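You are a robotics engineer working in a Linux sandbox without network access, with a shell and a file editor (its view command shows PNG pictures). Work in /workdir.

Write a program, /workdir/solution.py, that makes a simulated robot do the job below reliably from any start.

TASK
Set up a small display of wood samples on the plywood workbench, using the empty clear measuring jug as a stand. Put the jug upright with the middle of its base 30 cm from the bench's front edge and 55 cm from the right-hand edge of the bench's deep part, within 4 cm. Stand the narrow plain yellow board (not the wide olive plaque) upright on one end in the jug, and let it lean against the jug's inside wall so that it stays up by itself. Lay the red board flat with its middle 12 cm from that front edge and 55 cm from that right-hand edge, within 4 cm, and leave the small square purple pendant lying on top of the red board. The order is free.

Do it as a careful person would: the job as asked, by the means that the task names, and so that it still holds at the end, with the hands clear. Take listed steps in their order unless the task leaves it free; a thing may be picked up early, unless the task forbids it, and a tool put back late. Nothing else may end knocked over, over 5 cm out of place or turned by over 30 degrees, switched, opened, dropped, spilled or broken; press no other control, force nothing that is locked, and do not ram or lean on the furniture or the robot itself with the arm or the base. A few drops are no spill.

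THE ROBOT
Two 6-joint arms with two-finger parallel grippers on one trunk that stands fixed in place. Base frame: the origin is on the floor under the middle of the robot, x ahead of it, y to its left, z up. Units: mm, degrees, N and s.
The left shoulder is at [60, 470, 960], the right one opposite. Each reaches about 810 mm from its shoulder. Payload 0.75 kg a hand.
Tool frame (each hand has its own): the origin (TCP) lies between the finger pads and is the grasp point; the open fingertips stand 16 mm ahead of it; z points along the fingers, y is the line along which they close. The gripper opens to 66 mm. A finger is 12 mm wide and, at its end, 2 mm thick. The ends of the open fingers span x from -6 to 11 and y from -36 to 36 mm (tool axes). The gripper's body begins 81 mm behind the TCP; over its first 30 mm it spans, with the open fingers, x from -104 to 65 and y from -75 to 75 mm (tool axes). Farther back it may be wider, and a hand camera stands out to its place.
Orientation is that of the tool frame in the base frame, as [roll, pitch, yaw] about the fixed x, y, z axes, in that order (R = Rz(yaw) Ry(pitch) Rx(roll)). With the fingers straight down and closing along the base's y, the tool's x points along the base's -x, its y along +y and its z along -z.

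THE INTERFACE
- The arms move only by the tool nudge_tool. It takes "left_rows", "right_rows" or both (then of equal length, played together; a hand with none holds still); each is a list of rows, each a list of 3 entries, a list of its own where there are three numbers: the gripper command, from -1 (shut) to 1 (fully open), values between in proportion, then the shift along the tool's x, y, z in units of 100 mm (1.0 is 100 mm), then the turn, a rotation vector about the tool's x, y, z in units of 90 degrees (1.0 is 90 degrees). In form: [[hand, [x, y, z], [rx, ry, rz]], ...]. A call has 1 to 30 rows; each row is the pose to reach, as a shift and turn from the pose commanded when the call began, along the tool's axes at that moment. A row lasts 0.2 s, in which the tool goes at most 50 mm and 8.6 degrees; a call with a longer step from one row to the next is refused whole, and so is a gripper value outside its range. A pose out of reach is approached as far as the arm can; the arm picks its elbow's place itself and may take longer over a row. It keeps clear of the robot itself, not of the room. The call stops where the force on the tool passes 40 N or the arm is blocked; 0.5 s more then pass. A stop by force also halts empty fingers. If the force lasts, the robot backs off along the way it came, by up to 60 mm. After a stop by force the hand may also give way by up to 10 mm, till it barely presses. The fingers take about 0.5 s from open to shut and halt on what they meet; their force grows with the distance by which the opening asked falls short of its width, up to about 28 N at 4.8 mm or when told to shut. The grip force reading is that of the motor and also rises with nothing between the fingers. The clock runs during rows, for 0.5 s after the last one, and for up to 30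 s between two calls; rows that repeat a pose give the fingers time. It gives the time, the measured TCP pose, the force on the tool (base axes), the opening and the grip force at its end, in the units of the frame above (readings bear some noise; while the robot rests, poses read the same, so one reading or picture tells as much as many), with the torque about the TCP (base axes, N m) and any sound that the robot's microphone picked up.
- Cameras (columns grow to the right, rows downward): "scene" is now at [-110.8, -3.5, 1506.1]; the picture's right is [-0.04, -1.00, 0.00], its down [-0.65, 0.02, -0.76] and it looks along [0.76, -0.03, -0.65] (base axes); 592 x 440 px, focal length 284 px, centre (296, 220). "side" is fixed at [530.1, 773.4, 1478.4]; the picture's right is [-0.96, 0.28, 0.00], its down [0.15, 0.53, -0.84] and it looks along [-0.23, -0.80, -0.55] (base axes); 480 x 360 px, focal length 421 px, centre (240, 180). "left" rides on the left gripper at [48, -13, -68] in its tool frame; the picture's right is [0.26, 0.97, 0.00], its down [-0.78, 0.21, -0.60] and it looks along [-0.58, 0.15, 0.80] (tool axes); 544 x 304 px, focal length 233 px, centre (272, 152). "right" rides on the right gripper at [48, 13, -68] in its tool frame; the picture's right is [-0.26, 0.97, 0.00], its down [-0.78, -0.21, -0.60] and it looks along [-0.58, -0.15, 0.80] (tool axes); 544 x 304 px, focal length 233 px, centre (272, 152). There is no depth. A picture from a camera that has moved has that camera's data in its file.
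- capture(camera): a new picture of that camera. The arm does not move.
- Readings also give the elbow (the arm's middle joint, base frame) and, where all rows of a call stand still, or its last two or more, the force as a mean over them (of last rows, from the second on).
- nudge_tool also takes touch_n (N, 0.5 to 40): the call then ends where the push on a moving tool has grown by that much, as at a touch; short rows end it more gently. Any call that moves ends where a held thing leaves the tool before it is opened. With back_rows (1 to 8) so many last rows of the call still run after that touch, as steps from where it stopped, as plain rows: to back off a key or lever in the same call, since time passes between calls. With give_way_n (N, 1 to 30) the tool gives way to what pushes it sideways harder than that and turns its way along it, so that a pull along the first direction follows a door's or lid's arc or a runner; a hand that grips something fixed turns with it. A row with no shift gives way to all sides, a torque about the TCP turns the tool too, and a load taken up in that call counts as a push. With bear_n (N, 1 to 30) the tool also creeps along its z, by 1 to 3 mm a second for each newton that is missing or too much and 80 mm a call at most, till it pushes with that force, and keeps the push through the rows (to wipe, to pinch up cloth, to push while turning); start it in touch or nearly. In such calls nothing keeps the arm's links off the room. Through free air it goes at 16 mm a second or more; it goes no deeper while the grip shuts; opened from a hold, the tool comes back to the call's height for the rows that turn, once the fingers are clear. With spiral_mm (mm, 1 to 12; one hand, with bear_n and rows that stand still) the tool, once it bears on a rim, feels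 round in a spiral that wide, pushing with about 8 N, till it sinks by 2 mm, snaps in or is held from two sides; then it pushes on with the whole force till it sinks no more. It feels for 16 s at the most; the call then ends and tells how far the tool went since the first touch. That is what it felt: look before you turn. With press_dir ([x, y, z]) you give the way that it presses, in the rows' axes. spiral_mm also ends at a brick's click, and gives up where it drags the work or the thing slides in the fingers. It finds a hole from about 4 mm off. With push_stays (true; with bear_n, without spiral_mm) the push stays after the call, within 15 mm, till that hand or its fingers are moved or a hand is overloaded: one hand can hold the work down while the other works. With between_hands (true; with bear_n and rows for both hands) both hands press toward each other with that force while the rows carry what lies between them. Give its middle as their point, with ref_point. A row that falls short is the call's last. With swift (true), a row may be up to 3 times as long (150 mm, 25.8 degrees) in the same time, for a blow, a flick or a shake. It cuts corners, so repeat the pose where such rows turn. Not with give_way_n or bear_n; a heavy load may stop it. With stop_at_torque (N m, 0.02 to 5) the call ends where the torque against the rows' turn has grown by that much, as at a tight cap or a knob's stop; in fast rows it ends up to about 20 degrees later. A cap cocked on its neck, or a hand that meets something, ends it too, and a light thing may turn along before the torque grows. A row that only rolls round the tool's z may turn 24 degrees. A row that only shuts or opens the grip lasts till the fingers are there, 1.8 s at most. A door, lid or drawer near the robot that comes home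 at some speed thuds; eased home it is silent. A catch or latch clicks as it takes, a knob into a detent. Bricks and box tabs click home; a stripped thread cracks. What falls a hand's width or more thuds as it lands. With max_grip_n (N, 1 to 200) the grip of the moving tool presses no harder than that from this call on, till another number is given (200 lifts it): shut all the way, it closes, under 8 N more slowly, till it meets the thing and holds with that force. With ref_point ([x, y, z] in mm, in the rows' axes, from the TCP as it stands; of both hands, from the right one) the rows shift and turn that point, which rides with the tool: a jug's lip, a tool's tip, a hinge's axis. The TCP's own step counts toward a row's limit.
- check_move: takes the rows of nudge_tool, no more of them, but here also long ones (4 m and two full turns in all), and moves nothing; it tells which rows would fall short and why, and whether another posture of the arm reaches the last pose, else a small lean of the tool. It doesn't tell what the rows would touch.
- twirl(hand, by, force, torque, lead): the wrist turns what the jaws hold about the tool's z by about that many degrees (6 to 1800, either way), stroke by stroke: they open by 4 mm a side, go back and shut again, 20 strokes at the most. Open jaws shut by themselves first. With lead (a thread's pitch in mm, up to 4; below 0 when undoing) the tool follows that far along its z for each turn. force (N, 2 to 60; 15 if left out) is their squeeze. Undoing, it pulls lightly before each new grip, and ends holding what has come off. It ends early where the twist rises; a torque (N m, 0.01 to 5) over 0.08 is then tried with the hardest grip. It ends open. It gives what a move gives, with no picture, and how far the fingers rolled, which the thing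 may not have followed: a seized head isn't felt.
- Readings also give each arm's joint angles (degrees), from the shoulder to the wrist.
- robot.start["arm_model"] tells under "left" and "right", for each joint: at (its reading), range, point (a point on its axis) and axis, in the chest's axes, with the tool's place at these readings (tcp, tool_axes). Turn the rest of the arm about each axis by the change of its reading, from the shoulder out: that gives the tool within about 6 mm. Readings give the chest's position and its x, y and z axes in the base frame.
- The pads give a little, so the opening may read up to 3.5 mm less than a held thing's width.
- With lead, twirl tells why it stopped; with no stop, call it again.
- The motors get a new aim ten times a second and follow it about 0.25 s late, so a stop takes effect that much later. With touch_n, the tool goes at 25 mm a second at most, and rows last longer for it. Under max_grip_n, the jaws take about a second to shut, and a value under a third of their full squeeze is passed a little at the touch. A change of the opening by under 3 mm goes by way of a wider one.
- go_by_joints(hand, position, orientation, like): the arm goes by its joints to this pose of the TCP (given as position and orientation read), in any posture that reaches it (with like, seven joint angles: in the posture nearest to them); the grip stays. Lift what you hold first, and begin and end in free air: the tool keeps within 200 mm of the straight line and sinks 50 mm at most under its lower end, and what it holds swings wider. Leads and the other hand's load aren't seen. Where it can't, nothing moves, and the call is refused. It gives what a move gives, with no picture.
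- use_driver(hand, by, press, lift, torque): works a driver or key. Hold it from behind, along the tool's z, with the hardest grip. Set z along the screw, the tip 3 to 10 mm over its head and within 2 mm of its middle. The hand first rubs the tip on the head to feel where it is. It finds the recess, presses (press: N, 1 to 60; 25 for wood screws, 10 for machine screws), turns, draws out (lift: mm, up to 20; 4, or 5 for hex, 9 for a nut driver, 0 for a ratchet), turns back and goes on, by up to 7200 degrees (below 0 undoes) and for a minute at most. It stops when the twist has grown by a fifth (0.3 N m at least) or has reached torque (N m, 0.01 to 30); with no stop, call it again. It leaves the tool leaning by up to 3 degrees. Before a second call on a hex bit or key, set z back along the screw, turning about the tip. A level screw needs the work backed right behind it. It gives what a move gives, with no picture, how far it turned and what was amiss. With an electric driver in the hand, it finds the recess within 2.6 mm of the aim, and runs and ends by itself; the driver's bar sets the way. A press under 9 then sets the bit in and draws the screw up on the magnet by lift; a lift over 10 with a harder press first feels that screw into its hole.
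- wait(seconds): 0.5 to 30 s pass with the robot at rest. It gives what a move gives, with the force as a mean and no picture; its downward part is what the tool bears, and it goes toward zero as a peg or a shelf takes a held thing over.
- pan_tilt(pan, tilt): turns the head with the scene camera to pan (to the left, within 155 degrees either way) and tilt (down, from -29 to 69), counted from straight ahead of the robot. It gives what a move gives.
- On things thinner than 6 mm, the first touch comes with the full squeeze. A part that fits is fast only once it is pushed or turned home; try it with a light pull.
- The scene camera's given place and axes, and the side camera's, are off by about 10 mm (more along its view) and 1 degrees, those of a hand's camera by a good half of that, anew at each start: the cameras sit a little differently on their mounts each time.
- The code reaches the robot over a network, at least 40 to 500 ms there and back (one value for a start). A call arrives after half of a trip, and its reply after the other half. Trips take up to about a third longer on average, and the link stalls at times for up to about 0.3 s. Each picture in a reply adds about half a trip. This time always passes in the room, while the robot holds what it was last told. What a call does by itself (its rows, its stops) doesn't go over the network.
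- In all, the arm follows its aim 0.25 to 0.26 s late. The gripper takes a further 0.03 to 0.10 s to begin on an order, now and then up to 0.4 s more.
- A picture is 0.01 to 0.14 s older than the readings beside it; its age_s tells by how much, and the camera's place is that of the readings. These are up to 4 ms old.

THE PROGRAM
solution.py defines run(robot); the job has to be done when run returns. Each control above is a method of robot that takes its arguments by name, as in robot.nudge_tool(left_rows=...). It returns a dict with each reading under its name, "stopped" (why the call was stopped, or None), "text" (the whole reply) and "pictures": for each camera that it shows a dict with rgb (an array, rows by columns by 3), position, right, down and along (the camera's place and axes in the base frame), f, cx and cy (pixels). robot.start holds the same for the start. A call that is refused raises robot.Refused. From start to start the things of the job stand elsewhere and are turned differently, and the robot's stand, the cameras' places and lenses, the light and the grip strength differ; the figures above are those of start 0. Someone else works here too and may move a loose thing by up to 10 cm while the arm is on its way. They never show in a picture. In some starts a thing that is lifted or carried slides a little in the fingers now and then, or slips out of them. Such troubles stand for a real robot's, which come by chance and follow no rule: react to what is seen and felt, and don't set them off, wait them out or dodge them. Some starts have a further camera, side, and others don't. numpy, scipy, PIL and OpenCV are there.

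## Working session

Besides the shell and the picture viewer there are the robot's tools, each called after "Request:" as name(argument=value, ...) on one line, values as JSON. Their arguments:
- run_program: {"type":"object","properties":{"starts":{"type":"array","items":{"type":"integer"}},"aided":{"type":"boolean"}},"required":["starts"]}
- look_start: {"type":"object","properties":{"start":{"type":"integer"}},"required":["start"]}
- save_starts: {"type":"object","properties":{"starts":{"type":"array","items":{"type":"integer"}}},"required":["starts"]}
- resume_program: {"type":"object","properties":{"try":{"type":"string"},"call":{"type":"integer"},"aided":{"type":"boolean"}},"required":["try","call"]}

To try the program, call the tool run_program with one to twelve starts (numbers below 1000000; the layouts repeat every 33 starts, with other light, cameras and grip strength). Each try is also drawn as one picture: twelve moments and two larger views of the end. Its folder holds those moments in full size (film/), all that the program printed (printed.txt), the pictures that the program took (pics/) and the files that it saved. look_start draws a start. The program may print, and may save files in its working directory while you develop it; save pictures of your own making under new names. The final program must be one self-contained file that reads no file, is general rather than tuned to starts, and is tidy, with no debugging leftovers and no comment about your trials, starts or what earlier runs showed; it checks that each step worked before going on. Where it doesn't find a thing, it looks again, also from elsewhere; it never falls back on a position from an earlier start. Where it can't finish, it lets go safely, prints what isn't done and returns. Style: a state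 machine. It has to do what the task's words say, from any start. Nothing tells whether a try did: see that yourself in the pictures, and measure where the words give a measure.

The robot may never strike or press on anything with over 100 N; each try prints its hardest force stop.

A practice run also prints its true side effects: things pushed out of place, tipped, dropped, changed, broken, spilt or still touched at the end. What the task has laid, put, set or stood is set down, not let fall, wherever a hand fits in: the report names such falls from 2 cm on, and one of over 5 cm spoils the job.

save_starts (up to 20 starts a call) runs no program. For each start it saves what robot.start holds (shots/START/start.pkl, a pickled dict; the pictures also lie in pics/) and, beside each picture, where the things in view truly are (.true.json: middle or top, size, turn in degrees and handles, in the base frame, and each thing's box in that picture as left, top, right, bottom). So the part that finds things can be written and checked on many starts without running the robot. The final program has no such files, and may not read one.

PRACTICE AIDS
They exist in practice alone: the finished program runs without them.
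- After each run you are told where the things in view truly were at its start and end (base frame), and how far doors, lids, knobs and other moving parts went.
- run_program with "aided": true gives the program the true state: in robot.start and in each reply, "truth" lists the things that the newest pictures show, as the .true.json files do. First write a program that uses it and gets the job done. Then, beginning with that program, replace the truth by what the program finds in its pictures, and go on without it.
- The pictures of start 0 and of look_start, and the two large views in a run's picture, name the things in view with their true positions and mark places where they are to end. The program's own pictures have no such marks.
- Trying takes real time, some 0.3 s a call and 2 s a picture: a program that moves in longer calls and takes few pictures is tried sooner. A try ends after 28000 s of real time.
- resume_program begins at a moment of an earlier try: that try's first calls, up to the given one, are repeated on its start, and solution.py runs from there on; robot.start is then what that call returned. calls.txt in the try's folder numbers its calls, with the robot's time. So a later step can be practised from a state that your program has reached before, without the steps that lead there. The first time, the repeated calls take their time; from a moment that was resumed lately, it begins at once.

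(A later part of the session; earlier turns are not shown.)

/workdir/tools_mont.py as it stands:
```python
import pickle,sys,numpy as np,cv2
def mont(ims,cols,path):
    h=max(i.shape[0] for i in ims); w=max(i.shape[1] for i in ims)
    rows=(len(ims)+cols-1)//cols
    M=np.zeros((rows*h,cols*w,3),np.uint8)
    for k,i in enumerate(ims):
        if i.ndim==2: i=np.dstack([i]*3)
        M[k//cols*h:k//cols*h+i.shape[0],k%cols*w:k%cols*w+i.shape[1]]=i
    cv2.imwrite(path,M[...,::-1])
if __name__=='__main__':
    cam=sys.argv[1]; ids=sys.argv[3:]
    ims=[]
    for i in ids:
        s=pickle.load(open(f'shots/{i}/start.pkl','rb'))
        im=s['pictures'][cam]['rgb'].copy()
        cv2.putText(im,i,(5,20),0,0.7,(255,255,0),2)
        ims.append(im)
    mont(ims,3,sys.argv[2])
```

```bash
cd /workdir; cat src/80_job.py
```

```text
# ---------------------------------------------------------------- the state machine

# Postures from which a hand's camera sees the middle of the bench; between them they turn every joint.
SURVEY = np.array([[20, -7, 100, 55, 65, 20], [20, 28, 50, 50, 95, 120], [55, 38, 30, -15, 60, 150],
                   [55, 32, 35, -30, 90, 100], [45, 2, 80, 0, 85, 0], [60, 37, 35, -55, 95, -95],
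                   [35, -22, 115, -20, 35, -100], [30, 31, 35, 30, 90, -140]], float)
HEAD_AIMS = ((-3, 50), (-20, 54), (14, 44))
SEEN, PLAIN = 0.6, 0.75                 # the likeness from which a thing counts as seen, and as seen beyond doubt
MOST_TRIES, MOST_SETBACKS = 10, 40      # for one thing, and in all


class Job:
    """Each state is a method that does one step, checks it, and returns the next state."""

    def __init__(self, robot):
        self.rig = Rig(robot)
        self.bench = self.display = self.planner = None
        self.arm = self.thing = self.plan = self.goal = self.goals = self.hold = None
        self.tries = Counter()                  # how often each thing was taken up
        self.measured = set()                   # the things that lie as a hand's camera last saw them
        self.setbacks = 0
        self.retreats = self.corrections = 0    # with the thing that is in the hand

    def run(self):
        state = self.get_ready
        while state:
            try:
                state = state()
            except Setback as setback:
                print(f"{state.__name__}: {setback}")
                self.setbacks += 1
                state = self.recover if self.setbacks < MOST_SETBACKS + 10 else None
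        self.report()

    def report(self):
        if self.display is None:
            print("Not done: nothing was moved, as the bench could not be measured.")
            return
        left = [thing.name for thing in self.display.things if not self.display.is_done(thing)]
        print("Not done: " + ", ".join(left) if left else "The display is set up.")

    # ------------------------------------------------------------ states: getting to know the place

    def get_ready(self):
        for arm in self.rig.arms:
            arm.go_by_joints(HOME)
        if self.setbacks > 3:
            return None
        for aim in HEAD_AIMS:
            self.rig.turn_head(*aim)
            self.bench = Bench.find(self.rig.look(), BENCH_HEIGHT)
            if self.bench:
                return self.calibrate
        return None

    def calibrate(self):
        views = []
        for shift in ([0, 0, 0, 0, 0, 0], [-6, -2, 0, 8, 5, 10]):
            for arm in self.rig.arms:
                for q in SURVEY + shift:
                    arm.follow([q], BRISK)
                    views.append(arm.look())
                arm.follow([HOME], BRISK)
            views.append(self.rig.look())
            mounted = [arm.eye.fit_mount([view.rgb for view in views if view.eye is arm.eye]) for arm in self.rig.arms]
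            if all(mounted) and Calibration(views, self.bench).run():
                break
        else:
            return None
        self.bench = Bench.find(views[-1], self.bench.z)
        if self.bench is None:
            raise Setback("the bench's edges are not clear")
        for eye in {view.eye for view in views}:
            eye.wood = self.bench.colour([view for view in views if view.eye is eye])
        self.display = Display(self.bench)
        self.planner = Planner(self.rig.arms, self.bench, self.display.things)
        return self.take_stock

    def take_stock(self):
        """With both arms at rest, see where everything is and take up the first thing that is not surely in its place."""
        display, view = self.display, self.rig.look()
        for thing in display.things:
            if not self.spot(thing, view) and self.setbacks < MOST_SETBACKS:
                self.search(thing)
        for thing in display.things:
            stand = display.stand.get(thing)
            to_do = not (display.is_done(thing) and thing in self.measured)
            if to_do and self.tries[thing] < MOST_TRIES and self.setbacks < MOST_SETBACKS and (not stand or display.is_done(stand)):
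                self.thing = thing
                self.tries[thing] += 1 if thing.pose else MOST_TRIES / 2
                return self.choose if thing.pose else self.take_stock
        return None

    # ------------------------------------------------------------ states: moving one thing

    def choose(self):
        """Look at the thing from near by, and plan its move, or that of what is in its way."""
        display, planner, thing = self.display, self.planner, self.thing
        self.examine(thing)
        if display.is_done(thing):
            return self.withdraw
        blocked = [(display.in_the_way(thing, goal), goal) for goal in display.goals(thing)]
        self.goals = [goal for others, goal in blocked if not others]
        if self.goals:
            grasps = display.grasps(thing)
            plan, cost = planner.transfer(thing, grasps, self.goals)
            if cost > 6:
                relay, relay_cost = planner.relay(thing, grasps, self.goals, display.spots(thing, thing.pose.p))
                if relay_cost + 3 < cost:
                    plan, self.goals = relay, [relay.goal]
        else:
            thing = self.thing = min((others for others, _ in blocked), key=len)[-1]
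            self.examine(thing)
            self.goals = display.spots(thing, thing.pose.p)
            plan, _ = planner.transfer(thing, display.grasps(thing), self.goals)
        if plan is None:
            raise Setback(f"there is no way to move the {thing.name}")
        self.use(plan.arm)
        self.plan = plan
        return self.approach

    def approach(self):
        self.travel(backed_off(self.thing.pose @ self.plan.grasp.hold))
        self.confirm(self.thing, 15)
        self.arm.set_opening(self.plan.grasp.opening)
        return self.grip

    def grip(self):
        arm, thing, hold = self.arm, self.thing, self.plan.grasp.hold
        tool = thing.pose @ hold
        self.go_straight(tool.toward(backed_off(tool), 0.5), within=1.2)
        self.confirm(thing, 6)
        tool = thing.pose @ hold
        self.go_straight(tool, within=1.5)
        if arm.pose.gap(tool)[0] > 5:
            raise Setback(f"the fingers did not get around the {thing.name}")
        self.measured.discard(thing)
        arm.set_opening(0.0)
        self.check_grip()
        arm.load, self.hold = thing, thing.pose.inv() @ arm.pose
        self.retreats = self.corrections = 0
        return self.lift

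    def lift(self):
        """Lift the thing a little; if it has slid far down the fingers, it goes back to be gripped anew."""
        thing, before = self.thing, self.hold
        self.go_straight(self.arm.pose.raised(LIFT))
        self.see_hold()
        if thing is not self.display.jug and (self.hold(PAD) - before(PAD)) @ thing.pose.R[2] > 0.4 * thing.thickness:
            self.goals = [Goal(thing.pose, LIFT, 0.0)]
        self.keep_watch()
        return self.carry

    def carry(self):
        """Bring the thing over its goal, and once more if it has shifted in the hand or its stand has been moved."""
        arm, thing, before = self.arm, self.thing, self.hold
        self.goal, _ = self.planner.best_goal(arm, thing, self.hold, self.plan.grasp.opening, self.goals, arm.q)
        if self.goal is None:
            raise Setback(f"the {thing.name} cannot be set down as it is held")
        self.travel((self.goal.pose @ self.hold).raised(self.goal.drop))
        self.see_hold()
        changed = self.keep_watch() or max(self.hold.gap(before)) > 6
        self.corrections += 1
        return self.carry if changed and self.corrections < 4 else self.lower

    def lower(self):
        """Down to just over the goal; on a long way down, the hold is looked at again."""
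        for height in np.linspace(self.goal.drop, LIFT, 1 + math.ceil((self.goal.drop - LIFT) / 60)):
            self.go_straight((self.goal.pose @ self.hold).raised(height), within=1.5)
            if height < self.goal.drop:
                self.see_hold()
        self.go_straight((self.goal.pose @ self.hold).raised(LIFT - 6))
        return self.touch_down

    def touch_down(self):
        """Sink by short steps till the thing is at its goal's height or something bears it."""
        arm, level = self.arm, (self.goal.pose @ self.hold).p[2]
        free_aim, stalls = arm.aim, 0
        while arm.pose.p[2] > level + 0.5 and stalls < (1 if arm.pose.p[2] < level + 5 else 3):
            step = np.clip(arm.pose.p[2] - level, 1.5, 3.0)
            stalls = stalls + 1 if arm.sink(step) < 0.3 * step else 0
            free_aim = free_aim if stalls else arm.aim
        if arm.pose.p[2] > level + LIFT and self.retreats < 2:
            raise Setback(f"the {self.thing.name} does not go down all the way")
        arm.send([free_aim])
        return self.release

    def release(self):
        arm, thing, goal = self.arm, self.thing, self.goal.pose
        thing.pose = goal.shifted(((arm.pose @ self.hold.inv()).p - goal.p) * [1, 1, 0])
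        arm.load = None
        arm.set_opening(self.plan.grasp.opening)
        self.go_straight(backed_off(arm.pose))
        arm.set_opening(FULL_OPENING)
        self.spot(thing, arm.look())
        return self.withdraw

    def withdraw(self):
        self.plan = None
        self.use(None)
        return self.take_stock

    def recover(self):
        """Free the hand: what it still holds is set down on a free spot or, failing that, right where it is."""
        arm, thing = self.arm, self.thing
        if self.planner is None:
            return self.get_ready
        if arm is None:
            return self.take_stock
        if arm.load and arm.opening >= self.plan.grasp.widths[0] and self.retreats < 3:
            self.retreats += 1
            held = arm.pose @ self.hold.inv()
            if self.retreats == 1:
                self.goals, self.corrections = self.display.spots(thing, held.p), 0
                return self.carry
            self.goal = Goal(held.raised(self.bench.z - held(thing.skin)[:, 2].min()), LIFT, 0.0)
            return self.touch_down
        if arm.load:
            thing.pose = self.display.flat_on(thing, (arm.pose @ self.hold.inv()).p * [1, 1, 0] + UP * self.bench.z, 0.0)
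            arm.load = None
        if self.plan:
            self.planner.failures.append((thing, self.plan))
            opening, self.plan = self.plan.grasp.opening, None
            arm.set_opening(max(opening, min(arm.opening, FULL_OPENING)))
        higher = self.planner.lifted(arm, arm.q, 50) if arm.pose.p[2] < self.bench.z + 220 else None
        if higher is not None:
            arm.follow([higher], SLOW)
        arm.set_opening(FULL_OPENING)
        return self.withdraw

    # ------------------------------------------------------------ moving

    def use(self, arm):
        """Work with this arm from now on; the other one goes to rest."""
        if self.arm and self.arm is not arm:
            self.go_to(HOME)
            self.arm.go_by_joints(HOME)
        self.arm = arm

    def go_to(self, q):
        arm = self.arm
        path = self.planner.route(arm, arm.q, q, self.hold)
        if path is None:
            raise Setback("there is no free way for the hand")
        arm.follow(path, GENTLE if arm.load else BRISK)

    def travel(self, tool):
        q = self.planner.posture(self.arm, tool)
        if q is None:
            raise Setback("the place is out of reach")
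        self.go_to(q)

    def go_straight(self, tool, within=None):
        arm = self.arm
        start = arm.pose
        count = 1 + int(start.gap(tool)[0] / 10)
        path = [arm.links.readings_for(start.toward(tool, (k + 1) / count), arm.q) for k in range(count)]
        if any(arm.links.margin(q) < -5 for q in path):
            raise Setback("the straight way is out of reach")
        arm.follow(path, SLOW)
        if within:
            arm.settle(path[-1], within)

    # ------------------------------------------------------------ looking

    def still_there(self, thing, view, least):
        """The thing's pose if the view shows it about where it was, else None."""
        standing = thing is self.display.yellow and self.display.on_stand(thing, thing.pose)
        pose = thing.fit([view], thing.pose, LOOSE if standing else LYING)
        through_wall = standing and not view.eye.links
        return pose if thing.likeness([view], pose) > (0.55 * least if through_wall else least) else None

    def spot(self, thing, view, least=SEEN):
        """Find a thing in a view, first where it was last, then round about, then anywhere; tell whether it was seen."""
        pose = thing.pose and self.still_there(thing, view, PLAIN)
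        if pose is None:
            tries = [self.display.find(thing, [view], thing.pose.p)] if thing.pose else []
            if not any(likeness > PLAIN for _, likeness in tries) and not (view.eye.links and thing.pose):
                tries.append(self.display.find(thing, [view]))
            pose, likeness = max(tries, key=lambda entry: entry[1])
            if likeness < least:
                return False
        if view.eye.links:
            thing.pose = pose
            self.measured.add(thing)
        elif thing not in self.measured or pose.gap(thing.pose)[0] > 10:
            thing.pose = pose
            self.measured.discard(thing)
        return True

    def keep_watch(self):
        """See with the head whether someone has moved one of the other things, and tell; the goals follow suit."""
        display, view, moved = self.display, self.rig.look(), []
        for thing in display.things:
            if thing.pose and thing is not self.thing:
                before, pose = thing.pose, self.still_there(thing, view, SEEN)
                if pose is None or pose.gap(before)[0] > 10:
                    if not self.spot(thing, view, PLAIN) and view.hidden_share(before(thing.skin)) < 0.1:
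                        thing.pose = None
                    if thing.pose is None or thing.pose.gap(before)[0] > 10:
                        moved.append((thing, before))
        for thing, before in moved:
            if thing is display.stand.get(self.thing) and np.linalg.norm((self.goals[0].pose.p - before.p)[:2]) < 40:
                if not display.is_done(thing):
                    raise Setback(f"the {thing.name} has been moved")
                self.goals = display.goals(self.thing)
        if moved:
            self.goals = [goal for goal in self.goals if not display.in_the_way(self.thing, goal)]
        return bool(moved)

    def search(self, thing):
        """Look for a thing that the head does not see with the hands' cameras, along the bench."""
        places = [thing.pose.p] if thing.pose else []
        for place in places + [self.bench.spot(back, left) for left, back in product((600, 850, 350, 130), (130, 330))]:
            if self.look_from_near(place, 330):
                if self.spot(thing, self.arm.look()):
                    break
                thing.pose = None
        self.use(None)

    def look_from_near(self, place, distance, choice=0):
        options = self.planner.viewpoints(place, distance)
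        if options:
            arm, q = options[choice % len(options)]
            self.use(arm)
            self.go_to(q)
        return bool(options)

    def examine(self, thing):
        """Measure a thing with a hand's camera: which way round and which side up it lies."""
        for choice in (0, 3, 6):
            if self.look_from_near(thing.pose.p, 300 if thing is self.display.jug else 250, choice + self.setbacks % 3):
                views = [self.arm.look(), self.rig.look()]
                pose, likeness = self.display.find(thing, views, thing.pose.p)
                if likeness > SEEN:
                    thing.pose = pose
                    if views[0].shows(pose(thing.skin)).mean() > 0.55:
                        self.measured.add(thing)
                        return
        thing.pose = None
        raise Setback(f"the {thing.name} is not where the head saw it")

    def confirm(self, thing, tolerance):
        """Measure the thing from where the hand is; it has to be where it was."""
        pose = self.still_there(thing, self.arm.look(), SEEN)
        if pose is None or pose.gap(thing.pose)[0] > tolerance:
            self.measured.discard(thing)
            raise Setback(f"the {thing.name} is no longer where it was")
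        thing.pose = pose

    def check_grip(self):
        low, high = self.plan.grasp.widths
        if not low <= self.arm.opening <= high:
            raise Setback(f"the {self.thing.name} is not in the fingers (they are {self.arm.opening:.0f} mm apart)")

    def see_hold(self):
        """Check that the thing is still held, and measure how a piece of wood sits in the hand."""
        arm, thing = self.arm, self.thing
        self.check_grip()
        if thing is not self.display.jug:
            views = [arm.look()]
            pose = thing.fit(views, arm.pose @ self.hold.inv(), GRIPPED, pivot=arm.pose @ Pose(p=PAD))
            if thing.likeness(views, pose) > 0.5:
                self.hold = pose.inv() @ arm.pose


def run(robot):
    Job(robot).run()
```

```bash
cd /workdir; cat src/60_arm.py src/55_jug.py
```

```text
# ---------------------------------------------------------------- moving an arm

HOME = np.array([0.0, -19, 91, 0, 108, 0])
BRISK, GENTLE, SLOW = (30.0, 6.0), (16.0, 3.5), (7.0, 2.0)      # mm and degrees a row
STRETCHED = 33.0                                                # the elbow's bend, degrees


class Setback(Exception):
    """A step did not work; the state machine frees the hands, looks again and decides anew."""


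class Arm:
    """Leads one soft arm along paths of joint readings, making up for the friction in its joints."""

    def __init__(self, name, rig):
        self.name, self.rig = name, rig
        start = rig.robot.start
        self.links = Linkage(start["arm_model"][name], np.round(start["chest position"], -1))
        read = Pose(Rotation.from_euler("xyz", start[name + "_orientation"], degrees=True).as_matrix(),
                    start[name + "_position"])
        self.eye = Eye(start["pictures"][name], self.links, read)
        self.aim = self.q                       # the joint angles last commanded
        self.grip = 1.0
        self.load = None                        # the thing in the hand

    @property
    def q(self):
        return np.array(self.rig.readings[self.name + "_joint angles"], float)[JOINTS]

    @property
    def opening(self):
        return self.rig.readings[self.name + "_width"]

    @property
    def pose(self):
        return self.links.true_pose(self.q)

    def friction(self, q):
        """Middle and half width of the band in which each joint comes to rest about its command."""
        out = np.linalg.norm((self.links.chain(q)[1] - self.links.shoulder)[:2]) / 500
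        rising = np.array([-0.2, 0.45 * out, -0.25, -0.3, -0.3, -0.45])
        falling = np.array([0.2, 0.4 + 2.4 * out, 0.9, 0.3, 0.3, 0.3])
        return (rising + falling) / 2, (falling - rising) / 2

    def divide(self, path, pace):
        """The path cut into steps no longer than the pace."""
        steps = []
        for a, b in zip(path, path[1:]):
            poses = [self.links.read_pose(a + share * (b - a)) for share in np.linspace(0, 1, 5)]
            longest = max((np.array(p.gap(n)) / pace).max() for p, n in zip(poses, poses[1:]))
            count = max(1, math.ceil(4 * longest))
            steps += [a + (b - a) * k / count for k in range(1, count + 1)]
        return steps

    def send(self, aims):
        """Command these joint angles, a row each."""
        while aims:
            part, aims = aims[:30], aims[30:]
            base = self.links.read_pose(self.aim).inv()
            moves = [base @ self.links.read_pose(q) for q in part]
            rows = [[self.grip, (move.p / 100).tolist(), (to_rotvec(move.R) / 90).tolist()] for move in moves]
            stopped = self.rig.call("nudge_tool", **{self.name + "_rows": rows})["stopped"]
            if stopped:
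                self.aim = self.q
                self.go_by_joints(self.q - self.friction(self.q)[0])
                raise Setback(f"the {self.name} arm {stopped}")
            self.aim = part[-1]

    def in_turns(self, steps):
        """With the elbow nearly straight, its friction and the shoulder's add up to what reads as a push;
        there the two joints move in turn, first the one that raises the hand, while the other one is eased."""
        result = []
        for a, b in zip([self.q] + steps, steps):
            if min(self.links.bend(a), self.links.bend(b)) > STRETCHED or (b - a)[1] * (b - a)[2] >= 0:
                result.append(b)
                continue
            first, second = (1, 2) if b[1] < a[1] else (2, 1)
            stairs = np.linspace(a, b, 1 + math.ceil(abs(b[1] - a[1]) / 0.9 + 1e-6))
            for foot, top in zip(stairs, stairs[1:]):
                corner = (foot + top) / 2
                corner[[first, second]] = top[first] - 0.13, foot[second] - 0.13
                corner[4] += (foot + top)[1:3].sum() / 2 - corner[1:3].sum()
                result += [corner, corner, top, top]
        return result

    def follow(self, path, pace, trust=0.6):
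        """Go through these joint readings; up to trust degrees of the present lag are put down to the load."""
        before, aims = self.q, [self.aim]
        middle, half = self.friction(before)
        way = np.clip((middle - before + self.aim) / half, -1, 1)
        lag = np.clip(before - self.aim - middle + way * half, -trust, trust)
        for q in self.in_turns(self.divide([before] + list(path), pace)):
            way, before = np.clip(way + (q - before) / 0.1, -1, 1), q
            middle, half = self.friction(q)
            aims.append(q - middle + way * half - lag)
        self.send(self.divide(aims, (45.0, 8.0)))

    def sink(self, by):
        """Aim so much lower, and tell how far the tool went down."""
        before = self.pose
        lower = self.links.readings_for(before.raised(-by), self.q)
        if lower is None:
            raise Setback("the way down is out of reach")
        self.send([self.aim + lower - self.q])
        return before.p[2] - self.pose.p[2]

    def settle(self, q, within):
        """Repeat the approach till the arm is at these readings."""
        for _ in range(4):
            distance, angle = self.links.read_pose(self.q).gap(self.links.read_pose(q))
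            if distance < within and angle < 0.6 * within:
                break
            self.follow([q], SLOW, trust=2.5)

    def set_opening(self, opening):
        self.grip = 2 * opening / FULL_OPENING - 1
        self.send([self.aim])

    def go_by_joints(self, aim):
        """Straight to these joint angles, which also makes the commanded pose known again."""
        pose = self.links.read_pose(aim)
        self.rig.call("go_by_joints", hand=self.name, position=pose.p.tolist(),
                      orientation=Rotation.from_matrix(pose.R).as_euler("xyz", degrees=True).tolist(),
                      like=np.insert(aim, 2, 0).tolist())
        self.aim = aim

    def look(self):
        self.rig.call("wait", seconds=0.5)
        return View(self.rig.picture(self.name), self.eye, self.q, self.opening)


class Rig:
    """The robot: its latest readings, two arms and the head."""

    def __init__(self, robot):
        self.robot, self.readings = robot, robot.start
        self.arms = [Arm("left", self), Arm("right", self)]
        self.eye = Eye(robot.start["pictures"]["scene"])

    def call(self, control, **arguments):
        try:
            self.readings = getattr(self.robot, control)(**arguments)
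        except self.robot.Refused as refusal:
            raise Setback(f"{control} was refused: {refusal}") from refusal
        return self.readings

    def picture(self, camera):
        return self.robot.capture(camera=camera)["pictures"][camera]

    def turn_head(self, pan, tilt):
        self.call("pan_tilt", pan=float(pan), tilt=float(tilt))
        self.call("wait", seconds=0.5)

    def look(self):
        return View(self.picture("scene"), self.eye)

# ---------------------------------------------------------------- the jug

def around(radius, azimuths, heights):
    """Points at these azimuths (degrees) and heights about the z axis."""
    radius, azimuths, heights = np.broadcast_arrays(radius, np.radians(azimuths), heights)
    return np.stack([radius * np.cos(azimuths), radius * np.sin(azimuths), heights], -1).reshape(-1, 3)


class Jug:
    """The clear jug. Its frame lies at the middle of its base, x toward the handle."""

    name = "jug"
    HEIGHT, FLOOR, FOOT = 125.0, 5.0, 31.5
    size = (148.0, 100.0)
    SLANT = 5.3                                                 # of the wall, degrees

    def __init__(self):
        ring, levels = np.arange(0, 360, 5.0), np.arange(5, 121, 8.0)[:, None]
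        rim = around(self.radius(124) + self.spout(ring, 124), ring, 124.0)
        handle = np.array([[x, y, z] for y in (-7, 0, 7) for x, z in
                           [(54, 117), (60, 117), (66, 116), (72, 113), (76, 107)] + [(79, z) for z in range(100, 25, -7)]], float)
        wall = around(self.radius(levels) + self.spout(ring, levels), ring, levels)
        marks = np.vstack([around(self.radius(heights), azimuths, heights) for azimuths, heights in (
            (np.arange(81, 101, 3.0), np.array([[27.5], [45], [61], [77.5], [93], [108]])),
            (np.arange(-91, -77, 3.0), np.array([[38.0], [56], [74], [91]])))])
        self.parts = [(around(self.FOOT, ring, 0.0), "dark line", 1.0), (rim, "grey line", 2.0), (wall, "grey patch", 4.0),
                      (handle, "grey patch", 1.0), (marks, "red line", 1.0)]
        self.skin = np.vstack([around(self.radius(0), ring[::3], 0.0), wall[::5], rim[::2], handle + [5, 0, 0]])
        self.pose = None

    @staticmethod
    def radius(height):
        """Of the middle of the wall."""
        return 37.8 + 0.093 * height

    @staticmethod
    def spout(azimuth, height):
        return 10 * ramp(np.abs(wrap(azimuth)), 140, 180) ** 1.8 * ramp(height, 95, 125)

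    def distance(self, points):
        x, y, z = np.moveaxis(self.pose.inv()(points), -1, 0)
        out = np.hypot(x, y) - self.radius(z) - self.spout(np.degrees(np.arctan2(y, x)), z)
        wall = np.maximum(np.abs(out) - 1.2, z - self.HEIGHT)
        handle = np.maximum.reduce([np.abs(x - 69) - 20, np.abs(y) - 11, np.abs(z - 72) - 51])
        return np.minimum.reduce([wall, np.maximum(out, z - self.FLOOR), handle])

    @staticmethod
    def traces(view, place):
        """Images of what a clear jug near this place leaves in a view; all that is not wood behind it is left out."""
        camera = view.camera()
        scale = camera.f / np.linalg.norm(place + 60 * UP - camera.pose.p)
        redder, bluer, brighter = view.tones
        grey = bluer - redder
        plain = view.clear * (np.abs(redder + bluer) < 0.16) * (grey > -0.25) * (grey < 0.42) * (brighter > -1.0)
        plain = cv2.erode(cv2.morphologyEx(plain, cv2.MORPH_CLOSE, np.ones((5, 5))), np.ones((5, 5)), borderValue=0)

        def standing_out(image, size, least, most):
            sigma = max(least, size * scale)
            return np.clip(image - blur(image * plain, sigma) / (blur(plain, sigma) + 1e-3), -most, most) * plain

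        return {"dark line": standing_out(grey - 0.5 * brighter, 4, 1.5, 0.15), "grey line": standing_out(grey, 3, 1.5, 0.05),
                "grey patch": standing_out(grey, 10, 3, 0.07), "red line": standing_out(redder, 4, 1.5, 0.08)}

    def judge(self, views, place):
        """A function that tells how well the views bear out a pose near this place."""
        seen = [(view.camera(), self.traces(view, place)) for view in views]
        return lambda pose: sum(weight * sample(traces[kind], camera.project(pose(points))).mean()
                                for camera, traces in seen for points, kind, weight in self.parts)

    def foot_rings(self, view, bench, near):
        """The likeliest places of the dark ring under its base."""
        cell, pad = 2.5, 20
        grid = bench.grid(cell, inset=0, depth=450, length=1250)
        redder, bluer, brighter = view.tones
        image, known = (np.pad(plan, pad) for plan in view.from_above(bluer - redder - 0.5 * brighter, grid))
        total, count = np.zeros((2, *grid.shape[:2]))
        for way in around(1.0, np.arange(0, 360, 7.5), 0.0):
            windows = [tuple(slice(k, k + n) for k, n in zip(np.round(radius * way[:2] / cell).astype(int) + pad, total.shape))
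                       for radius in (23, self.FOOT, 44)]
            inner, ring, outer = (image[window] for window in windows)
            seen = known[windows[0]] * known[windows[1]] * known[windows[2]]
            total += seen * (np.clip(ring - inner, -0.1, 0.1) + np.clip(ring - outer, -0.1, 0.15)) * (inner < 0.55)
            count += seen
        score = total / (count + 10) * (1 if near is None else np.linalg.norm((grid - near)[..., :2], axis=-1) < 150)
        peaks = np.argwhere((score == cv2.dilate(score, np.ones((9, 9)))) & (score > 0.02))
        return [grid[tuple(peak)] for peak in sorted(peaks, key=lambda peak: -score[tuple(peak)])[:10]]

    def fit(self, views, start, freedom, pivot=None):
        """The pose near start that the views bear out best."""
        evidence, pivot = self.judge(views, start.p), pivot or Pose(p=start.p)
        best = minimize(lambda change: 0.002 * change @ change - evidence(start.swung(pivot, change * freedom)),
                        np.zeros(6), method="Nelder-Mead",
                        options={"initial_simplex": np.vstack([np.zeros(6), 0.25 * np.eye(6)]), "xatol": 0.01, "maxfev": 600})
        return start.swung(pivot, best.x * freedom)

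    def likeness(self, views, pose):
        """The evidence for this pose, scaled like a slab's: about 1 for a jug in plain sight."""
        return float(np.mean([self.judge([view], pose.p)(pose) / (0.16 if view.eye.links else 0.085) for view in views]))

    def find(self, views, bench, level=0.0, near=None):
        """Its likeliest pose standing on the bench (within 150 mm of near), and the likeness in the first view."""
        tries = []
        for place in self.foot_rings(views[0], bench, near):
            evidence = self.judge(views, place)
            tries += [(evidence(pose), pose) for pose in (Pose(rot_z(turn), place).raised(level) for turn in range(0, 360, 8))]
        if not tries:
            return None, 0.0
        pose = self.fit(views, max(tries, key=lambda entry: entry[0])[1], LYING)
        return pose, self.likeness(views[:1], pose)

    def grasps(self):
        """Pinches of the rim, clear of handle and spout, the fingers leaning within the wall's plane."""
        found = []
        for azimuth in (side * turn for turn in range(35, 140, 15) for side in (1, -1)):
            wall = Pose(rot_z(azimuth)) @ Pose(rot_y(self.SLANT), [self.radius(112), 0, 112])
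            for spin, lean in product((90, -90), (0, 12, -12, 24, -24, 34, -34, 42, -42, 50, -50)):
                hold = wall @ Pose(rot_z(spin) @ FINGERS_DOWN @ rot_y(lean)) @ Pose(p=-PAD)
                found.append(Grasp(hold, 44.0, (0.3, 14.0), (lean / 22) ** 2 + ((abs(azimuth) - 80) / 70) ** 2))
        return found
```

```bash
cd /workdir; cat src/50_slabs.py; cat dev/t2.py dev/load.py dev/ed.py
```

```text
# ---------------------------------------------------------------- the boards and the pendant

LYING = np.array([15, 15, 0.01, 0.01, 0.01, 10])        # how freely a fit may shift (mm) and turn (degrees) a thing
LOOSE = np.array([10, 10, 10, 10, 10, 10])
GRIPPED = np.array([8, 1, 4, 1.5, 8, 4])
PAD = np.array([3.0, 0.0, 5.0])                         # the middle of what the fingers grip, in the tool's axes

Grasp = namedtuple("Grasp", "hold opening widths cost")  # hold: the tool in the thing's frame; widths: of a good grip


def yellow_tint(redder, bluer, _):
    return ramp(redder + bluer, 0, -0.26) * ramp(bluer, 0, -0.08)


def red_tint(redder, bluer, _):
    return ramp(redder, 0.04, 0.34) * ramp(redder + bluer, -0.12, -0.02)


def purple_tint(redder, bluer, brighter):
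    return (ramp(redder + bluer, 0.01, 0.15) * ramp(redder, -0.05, 0.01) * ramp(redder, 0.36, 0.24)
            * ramp(bluer, -0.06, 0) * ramp(brighter, 0.25, 0.05))


class Slab:
    """A flat convex piece of wood, known by its outline and tint. Its frame lies at its middle, x along it."""

    def __init__(self, name, outline, thickness, tint):
        self.name, self.thickness, self.tint = name, thickness, tint
        self.outline = np.array(outline, float)
        self.size = np.ptp(self.outline, axis=0)
        self.corners = np.array([[*corner, z] for corner in self.outline for z in (-thickness / 2, thickness / 2)])
        edges = np.roll(self.outline, -1, axis=0) - self.outline
        self.normals = np.vstack([unit(np.c_[edges[:, 1], -edges[:, 0], np.zeros(len(edges))]), UP, -UP])
        self.offsets = (self.corners @ self.normals.T).max(0)
        self.skin = np.vstack([np.linspace(a, b, 2 + int(np.linalg.norm(b - a) / 6))
                               for a, b in zip(self.corners, np.roll(self.corners, -2, axis=0))])
        self.rests = [np.eye(3), rot_x(180)]                    # the ways it can lie: on a face, or on a long edge
        self.rests += [rot_x(90) @ rot_z(-90 - heading(normal)) for normal, edge in zip(self.normals, edges)
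                       if np.linalg.norm(edge) > 90]
        self.pose = None

    def distance(self, points):
        return (self.pose.inv()(points) @ self.normals.T - self.offsets).max(-1)

    def resting(self, R, place):
        """Its pose with these axes, its middle over the place and its lowest corner at the place's height."""
        return Pose(R, place).raised(-(self.corners @ R[2]).min())

    def edge_points(self, pose, camera):
        """Points along its outline as the camera sees it (own axes), their pixels, and the outward normals."""
        corners = camera.project(pose(self.corners))
        hull = cv2.convexHull(corners.astype(np.float32), returnPoints=False).ravel()
        points, normals = [], []
        for a, b in zip(hull, np.roll(hull, -1)):
            along = corners[b] - corners[a]
            count = int(min(np.linalg.norm(along) / 2, np.linalg.norm(self.corners[b] - self.corners[a]) / 2.5))
            points += list(np.linspace(self.corners[a], self.corners[b], count + 2)[1:-1])
            normals += [unit(np.array([along[1], -along[0]]))] * count
        points = np.reshape(points, (-1, 3))
        return points, camera.project(pose(points)), np.reshape(normals, (-1, 2))

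    def fit(self, views, start, freedom, pivot=None, slack=10.0):
        """The pose near start at which its outline lies best on the tinted patch in each view."""
        pivot = pivot or Pose(p=start.p)
        seen = [(view, view.camera(), self.tint(*view.tones)) for view in views]
        change = np.zeros(6)
        for reach in (slack, slack, slack / 2, 3.0, 2.0):
            pose, marks = start.swung(pivot, change * freedom), []
            for view, camera, tint in seen:
                scale = camera.f / np.linalg.norm(pose.p - camera.pose.p)               # pixels a mm
                points, pixels, normals = self.edge_points(pose, camera)
                found, rise = find_edges(-tint, pixels, normals, max(2, round(reach * scale)))
                good = (rise > 0.1) & view.within(found) & view.shows(pose(points)) & (sample(view.clear, found) > 0.99)
                marks.append((camera, points[good], found[good], normals[good], max(0.7, reach * scale / 4)))

            def misfit(trial):
                moved = start.swung(pivot, trial * freedom)
                gaps = np.concatenate([((camera.project(moved(points)) - found) * normals).sum(1) / tolerance
                                       for camera, points, found, normals, tolerance in marks])
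                return np.r_[np.sign(gaps) * np.sqrt(np.log1p(gaps ** 2)), trial]

            change = least_squares(misfit, change, max_nfev=8).x
        return start.swung(pivot, change * freedom)

    def likeness(self, views, pose):
        """The mean overlap (0 to 1) of its silhouette with the tinted patch there."""
        shares = []
        for view in views:
            camera = view.camera()
            inside = np.zeros(view.clear.shape, np.uint8)
            hull = cv2.convexHull(np.round(16 * np.clip(camera.project(pose(self.corners)), -9999, 9999)).astype(np.int32))
            cv2.fillConvexPoly(inside, hull, 1, shift=4)
            margin = 1 + round(12 * camera.f / np.linalg.norm(pose.p - camera.pose.p))
            near = (cv2.blur(inside.astype(np.float32), (2 * margin + 1,) * 2) > 1e-4) * view.clear
            tint = ramp(self.tint(*view.tones), 0.25, 0.55)
            shares.append((near * inside * tint).sum() / ((near * np.maximum(inside, tint)).sum() + 5))
        return float(np.mean(shares))

    def find(self, views, bench, level=0.0, near=None):
        """Its likeliest pose in the first view, lying at this level (within 150 mm of near), and the likeness."""
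        view, cell = views[0], 3.0
        grid = bench.grid(cell, inset=-110, depth=620, length=1300) + UP * (level + self.thickness / 2)
        tint, known = view.from_above(ramp(self.tint(*view.tones), 0.25, 0.55), grid)
        evidence = (tint - 0.4) * known
        half = int(self.size[0] / 2 / cell) + 8
        offsets = cell * np.mgrid[-half:half + 1, -half:half + 1].transpose(1, 2, 0)
        allowed = bench.bears(grid) & (True if near is None else np.linalg.norm((grid - near)[..., :2], axis=-1) < 150)
        tries = []
        for turn in range(0, 180, 6):
            beyond = (np.abs(offsets @ rot_z(turn)[:2, :2]) - self.size / 2).max(-1)
            body, border = beyond < 0, (beyond > 8) & (beyond < 20)
            score = (cv2.filter2D(evidence, -1, (body / body.sum()).astype(np.float32))
                     - cv2.filter2D(tint * known, -1, (border / border.sum()).astype(np.float32)))
            best = np.unravel_index(np.where(allowed, score, -1).argmax(), score.shape)
            tries.append((score[best], turn + bench.turn, grid[best] - UP * self.thickness / 2))
        _, turn, place = max(tries, key=lambda entry: entry[0])
        poses = [self.fit([view], self.resting(rot_z(turn + about) @ rest, place), LYING)
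                 for rest in self.rests for about in (0, 180)]
        return max(((pose, self.likeness([view], pose)) for pose in poses), key=lambda entry: entry[1])

    def span(self, station, across):
        """Where the two opposite sides lie along one of its axes, at a station along its length, and their mean slope."""
        if across == 2:
            return -self.thickness / 2, self.thickness / 2, 0.0
        sides = []
        for sign in (-1, 1):
            facing = sign * self.normals[:, 1] > 0.5
            normals, offsets = self.normals[facing], self.offsets[facing]
            places = (offsets - normals[:, 0] * station) / normals[:, 1]
            nearest = np.argmin(sign * places)
            sides.append((places[nearest], wrap(heading(normals[nearest]) - 90, 180)))
        return sides[0][0], sides[1][0], (sides[0][1] + sides[1][1]) / 2

    def grasps(self, stations=(0, -18, 15, -35, 38, -60), leans=(0, 12, -12, 22, -22, 30, -30, 38, -38)):
        """Grips across the thing as it lies, the fingertips just clear of what it lies on; if it stands, from both faces."""
        found, square = [], self.size[0] < 50
        tops = (UP, -UP) if abs(self.pose.R[2, 0]) > 0.7 else (self.pose.R[2],)
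        for top, station, spin, lean in product(tops, (0,) if square else stations, (0, 180, 90, 270)[:4 if square else 2], leans):
            floor, height, flat = (self.corners @ top).min(), np.ptp(self.corners @ top), abs(top[2]) > 0.7
            low, high, slope = self.span(station, 1 if flat else 2)
            along = rot_z(slope)[:, 0]
            along = unit(along - top * (along @ top))
            middle = np.array([station, (low + high) / 2 if flat else 0.0, 0.0])
            upright = Pose(np.c_[along, np.cross(top, along), top], middle + top * (floor - middle @ top))
            tool = Pose(rot_z(spin) @ FINGERS_DOWN @ rot_y(lean)) @ Pose(p=-PAD)
            tips = tool([[-2, 0, 16], [10, 0, 16]])[:, 2].min()
            hold = upright @ tool.raised(max(2.0, height - 22) - tips)
            found.append(Grasp(hold, min(FULL_OPENING, high - low + 18), (high - low - 7, high - low + 6),
                               (lean / 20) ** 2 + ((station - stations[0]) / 25) ** 2))
        return found


def make_slabs():
    return (Slab("yellow board", [(-80, -28), (81, -28), (76, 8.5), (30, 28.5), (-70.3, 23)], 19, yellow_tint),
            Slab("red board", [(-90, -30), (81, -30), (89.5, 10.5), (28.7, 28.3), (-71.3, 17.8)], 16, red_tint),
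            Slab("pendant", [(-18, -18), (18, -18), (18, 18), (-18, 18)], 8, purple_tint))
__name__='x'
exec(open('dev/pl.py').read())
for st in map(int,sys.argv[1:]): play(*world(st),st)
import glob,pickle,json,sys,time
sys.path.insert(0,'/workdir')
from tools_mont import mont
for f in sorted(glob.glob('/workdir/src/[0-9]*.py')): exec(compile(open(f).read(),f,'exec'))
np.set_printoptions(precision=2,suppress=True,linewidth=200)
def true_of(st):
    T={}
    for f in glob.glob(f'/workdir/shots/{st}/pics/*.true.json'):
        for t in json.load(open(f))['things']: T[t['name'].split()[0]]=t
    return T
def start_of(st): return pickle.load(open(f'/workdir/shots/{st}/start.pkl','rb'))
def read_tool(r,h): return Pose(Rotation.from_euler('xyz',r[h+'_orientation'],degrees=True).as_matrix(),r[h+'_position'])
def cal(st):
    views,b,T=pickle.load(open(f'/workdir/dev/cal/{st}.pkl','rb'))
    for v in views: v.smooth=blur(v.rgb.astype(np.float32),.7)+2
    for e in {v.eye for v in views}: e.wood=b.colour([v for v in views if v.eye is e])
    return views,b,[{t['name'].split()[0]:t for t in tt} for tt in T]
STS=[0,1,2,3,4,5,7,8,10,12,14,16,18,19]
class LV(View):
    """a view rebuilt from log.pkl"""
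    def __init__(s,e):
        s.e=e; s.n=e['n']; s.rgb=e['rgb']; s.opening=e['opening']; s.size=np.array(s.rgb.shape[1::-1]); s.smooth=blur(s.rgb.astype(np.float32),.7)+2
        E=Eye.__new__(Eye); E.f=e['f']; E.centre=e['centre']; E.links=e['hand'] or None; E.errors=np.zeros(6); E.wood=e['wood']
        if e['hand']: E.mount=Pose(*e['in_tool'])
        s.eye=E; s.cam=Camera(Pose(*e['cam']),e['f'],e['centre'])
        s.poses={k:p and Pose(*p) for k,p in e['poses'].items()}; s.hold=e['hold'] and Pose(*e['hold']); s.truth=e['truth']
        s.tool=s.cam.pose@E.mount.inv() if e['hand'] else None
        s.bench=Bench(*e['bench'][:2]); s.bench.z=e['bench'][2]
    def camera(s): return s.cam
def log(run):
    L=pickle.load(open(glob.glob(f'/workdir/runs/{run}*/log.pkl')[0] if '_' not in run else f'/workdir/runs/{run}/log.pkl','rb'))
    return {e['n']:LV(e) for e in L if 'rgb' in e},[e for e in L if 'fit' in e]
def draw(v,items,scale=2):
    im=cv2.resize(np.ascontiguousarray(v.rgb),None,fx=scale,fy=scale,interpolation=cv2.INTER_CUBIC)
    for pts,col in items:
        for p in (v.camera().project(pts)+.5)*scale: 
            if abs(p).max()<1e4: cv2.circle(im,(int(p[0]),int(p[1])),1,col,-1)
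    cv2.putText(im,str(getattr(v,'n','')),(5,22),0,.7,(0,255,255),2)
    return im
def sheet(ims,cols,out):
    h=max(i.shape[0] for i in ims); w=max(i.shape[1] for i in ims); rows=-(-len(ims)//cols); S=np.zeros((h*rows,w*cols,3),np.uint8)
    for k,i in enumerate(ims): S[k//cols*h:k//cols*h+i.shape[0],k%cols*w:k%cols*w+i.shape[1]]=i
    cv2.imwrite(out,S[...,::-1])
def jugpts(J,p): return [(p(J.parts[k][0]),c) for k,c in ((0,(0,255,0)),(1,(0,255,255)),(3,(255,0,255)),(4,(0,0,255)))]
def true_jug(t): return Pose(rot_z(t['yaw']),np.array(t['centre'])-rot_z(t['yaw'])@[14,0,62])
def sub(f,a,b,n=1):
    f='/workdir/src/'+[x for x in __import__('os').listdir('/workdir/src') if x.startswith(f)][0] if len(f)==2 else f
    s=open(f).read(); assert s.count(a)>=1,(f,a); open(f,'w').write(s.replace(a,b) if n==0 else s.replace(a,b,n))
def cut(f,a,z,b):
    f='/workdir/src/'+[x for x in __import__('os').listdir('/workdir/src') if x.startswith(f)][0] if len(f)==2 else f
    s=open(f).read(); i=s.index(a); j=s.index(z,i+1) if z else len(s); open(f,'w').write(s[:i]+b+s[j:])
```

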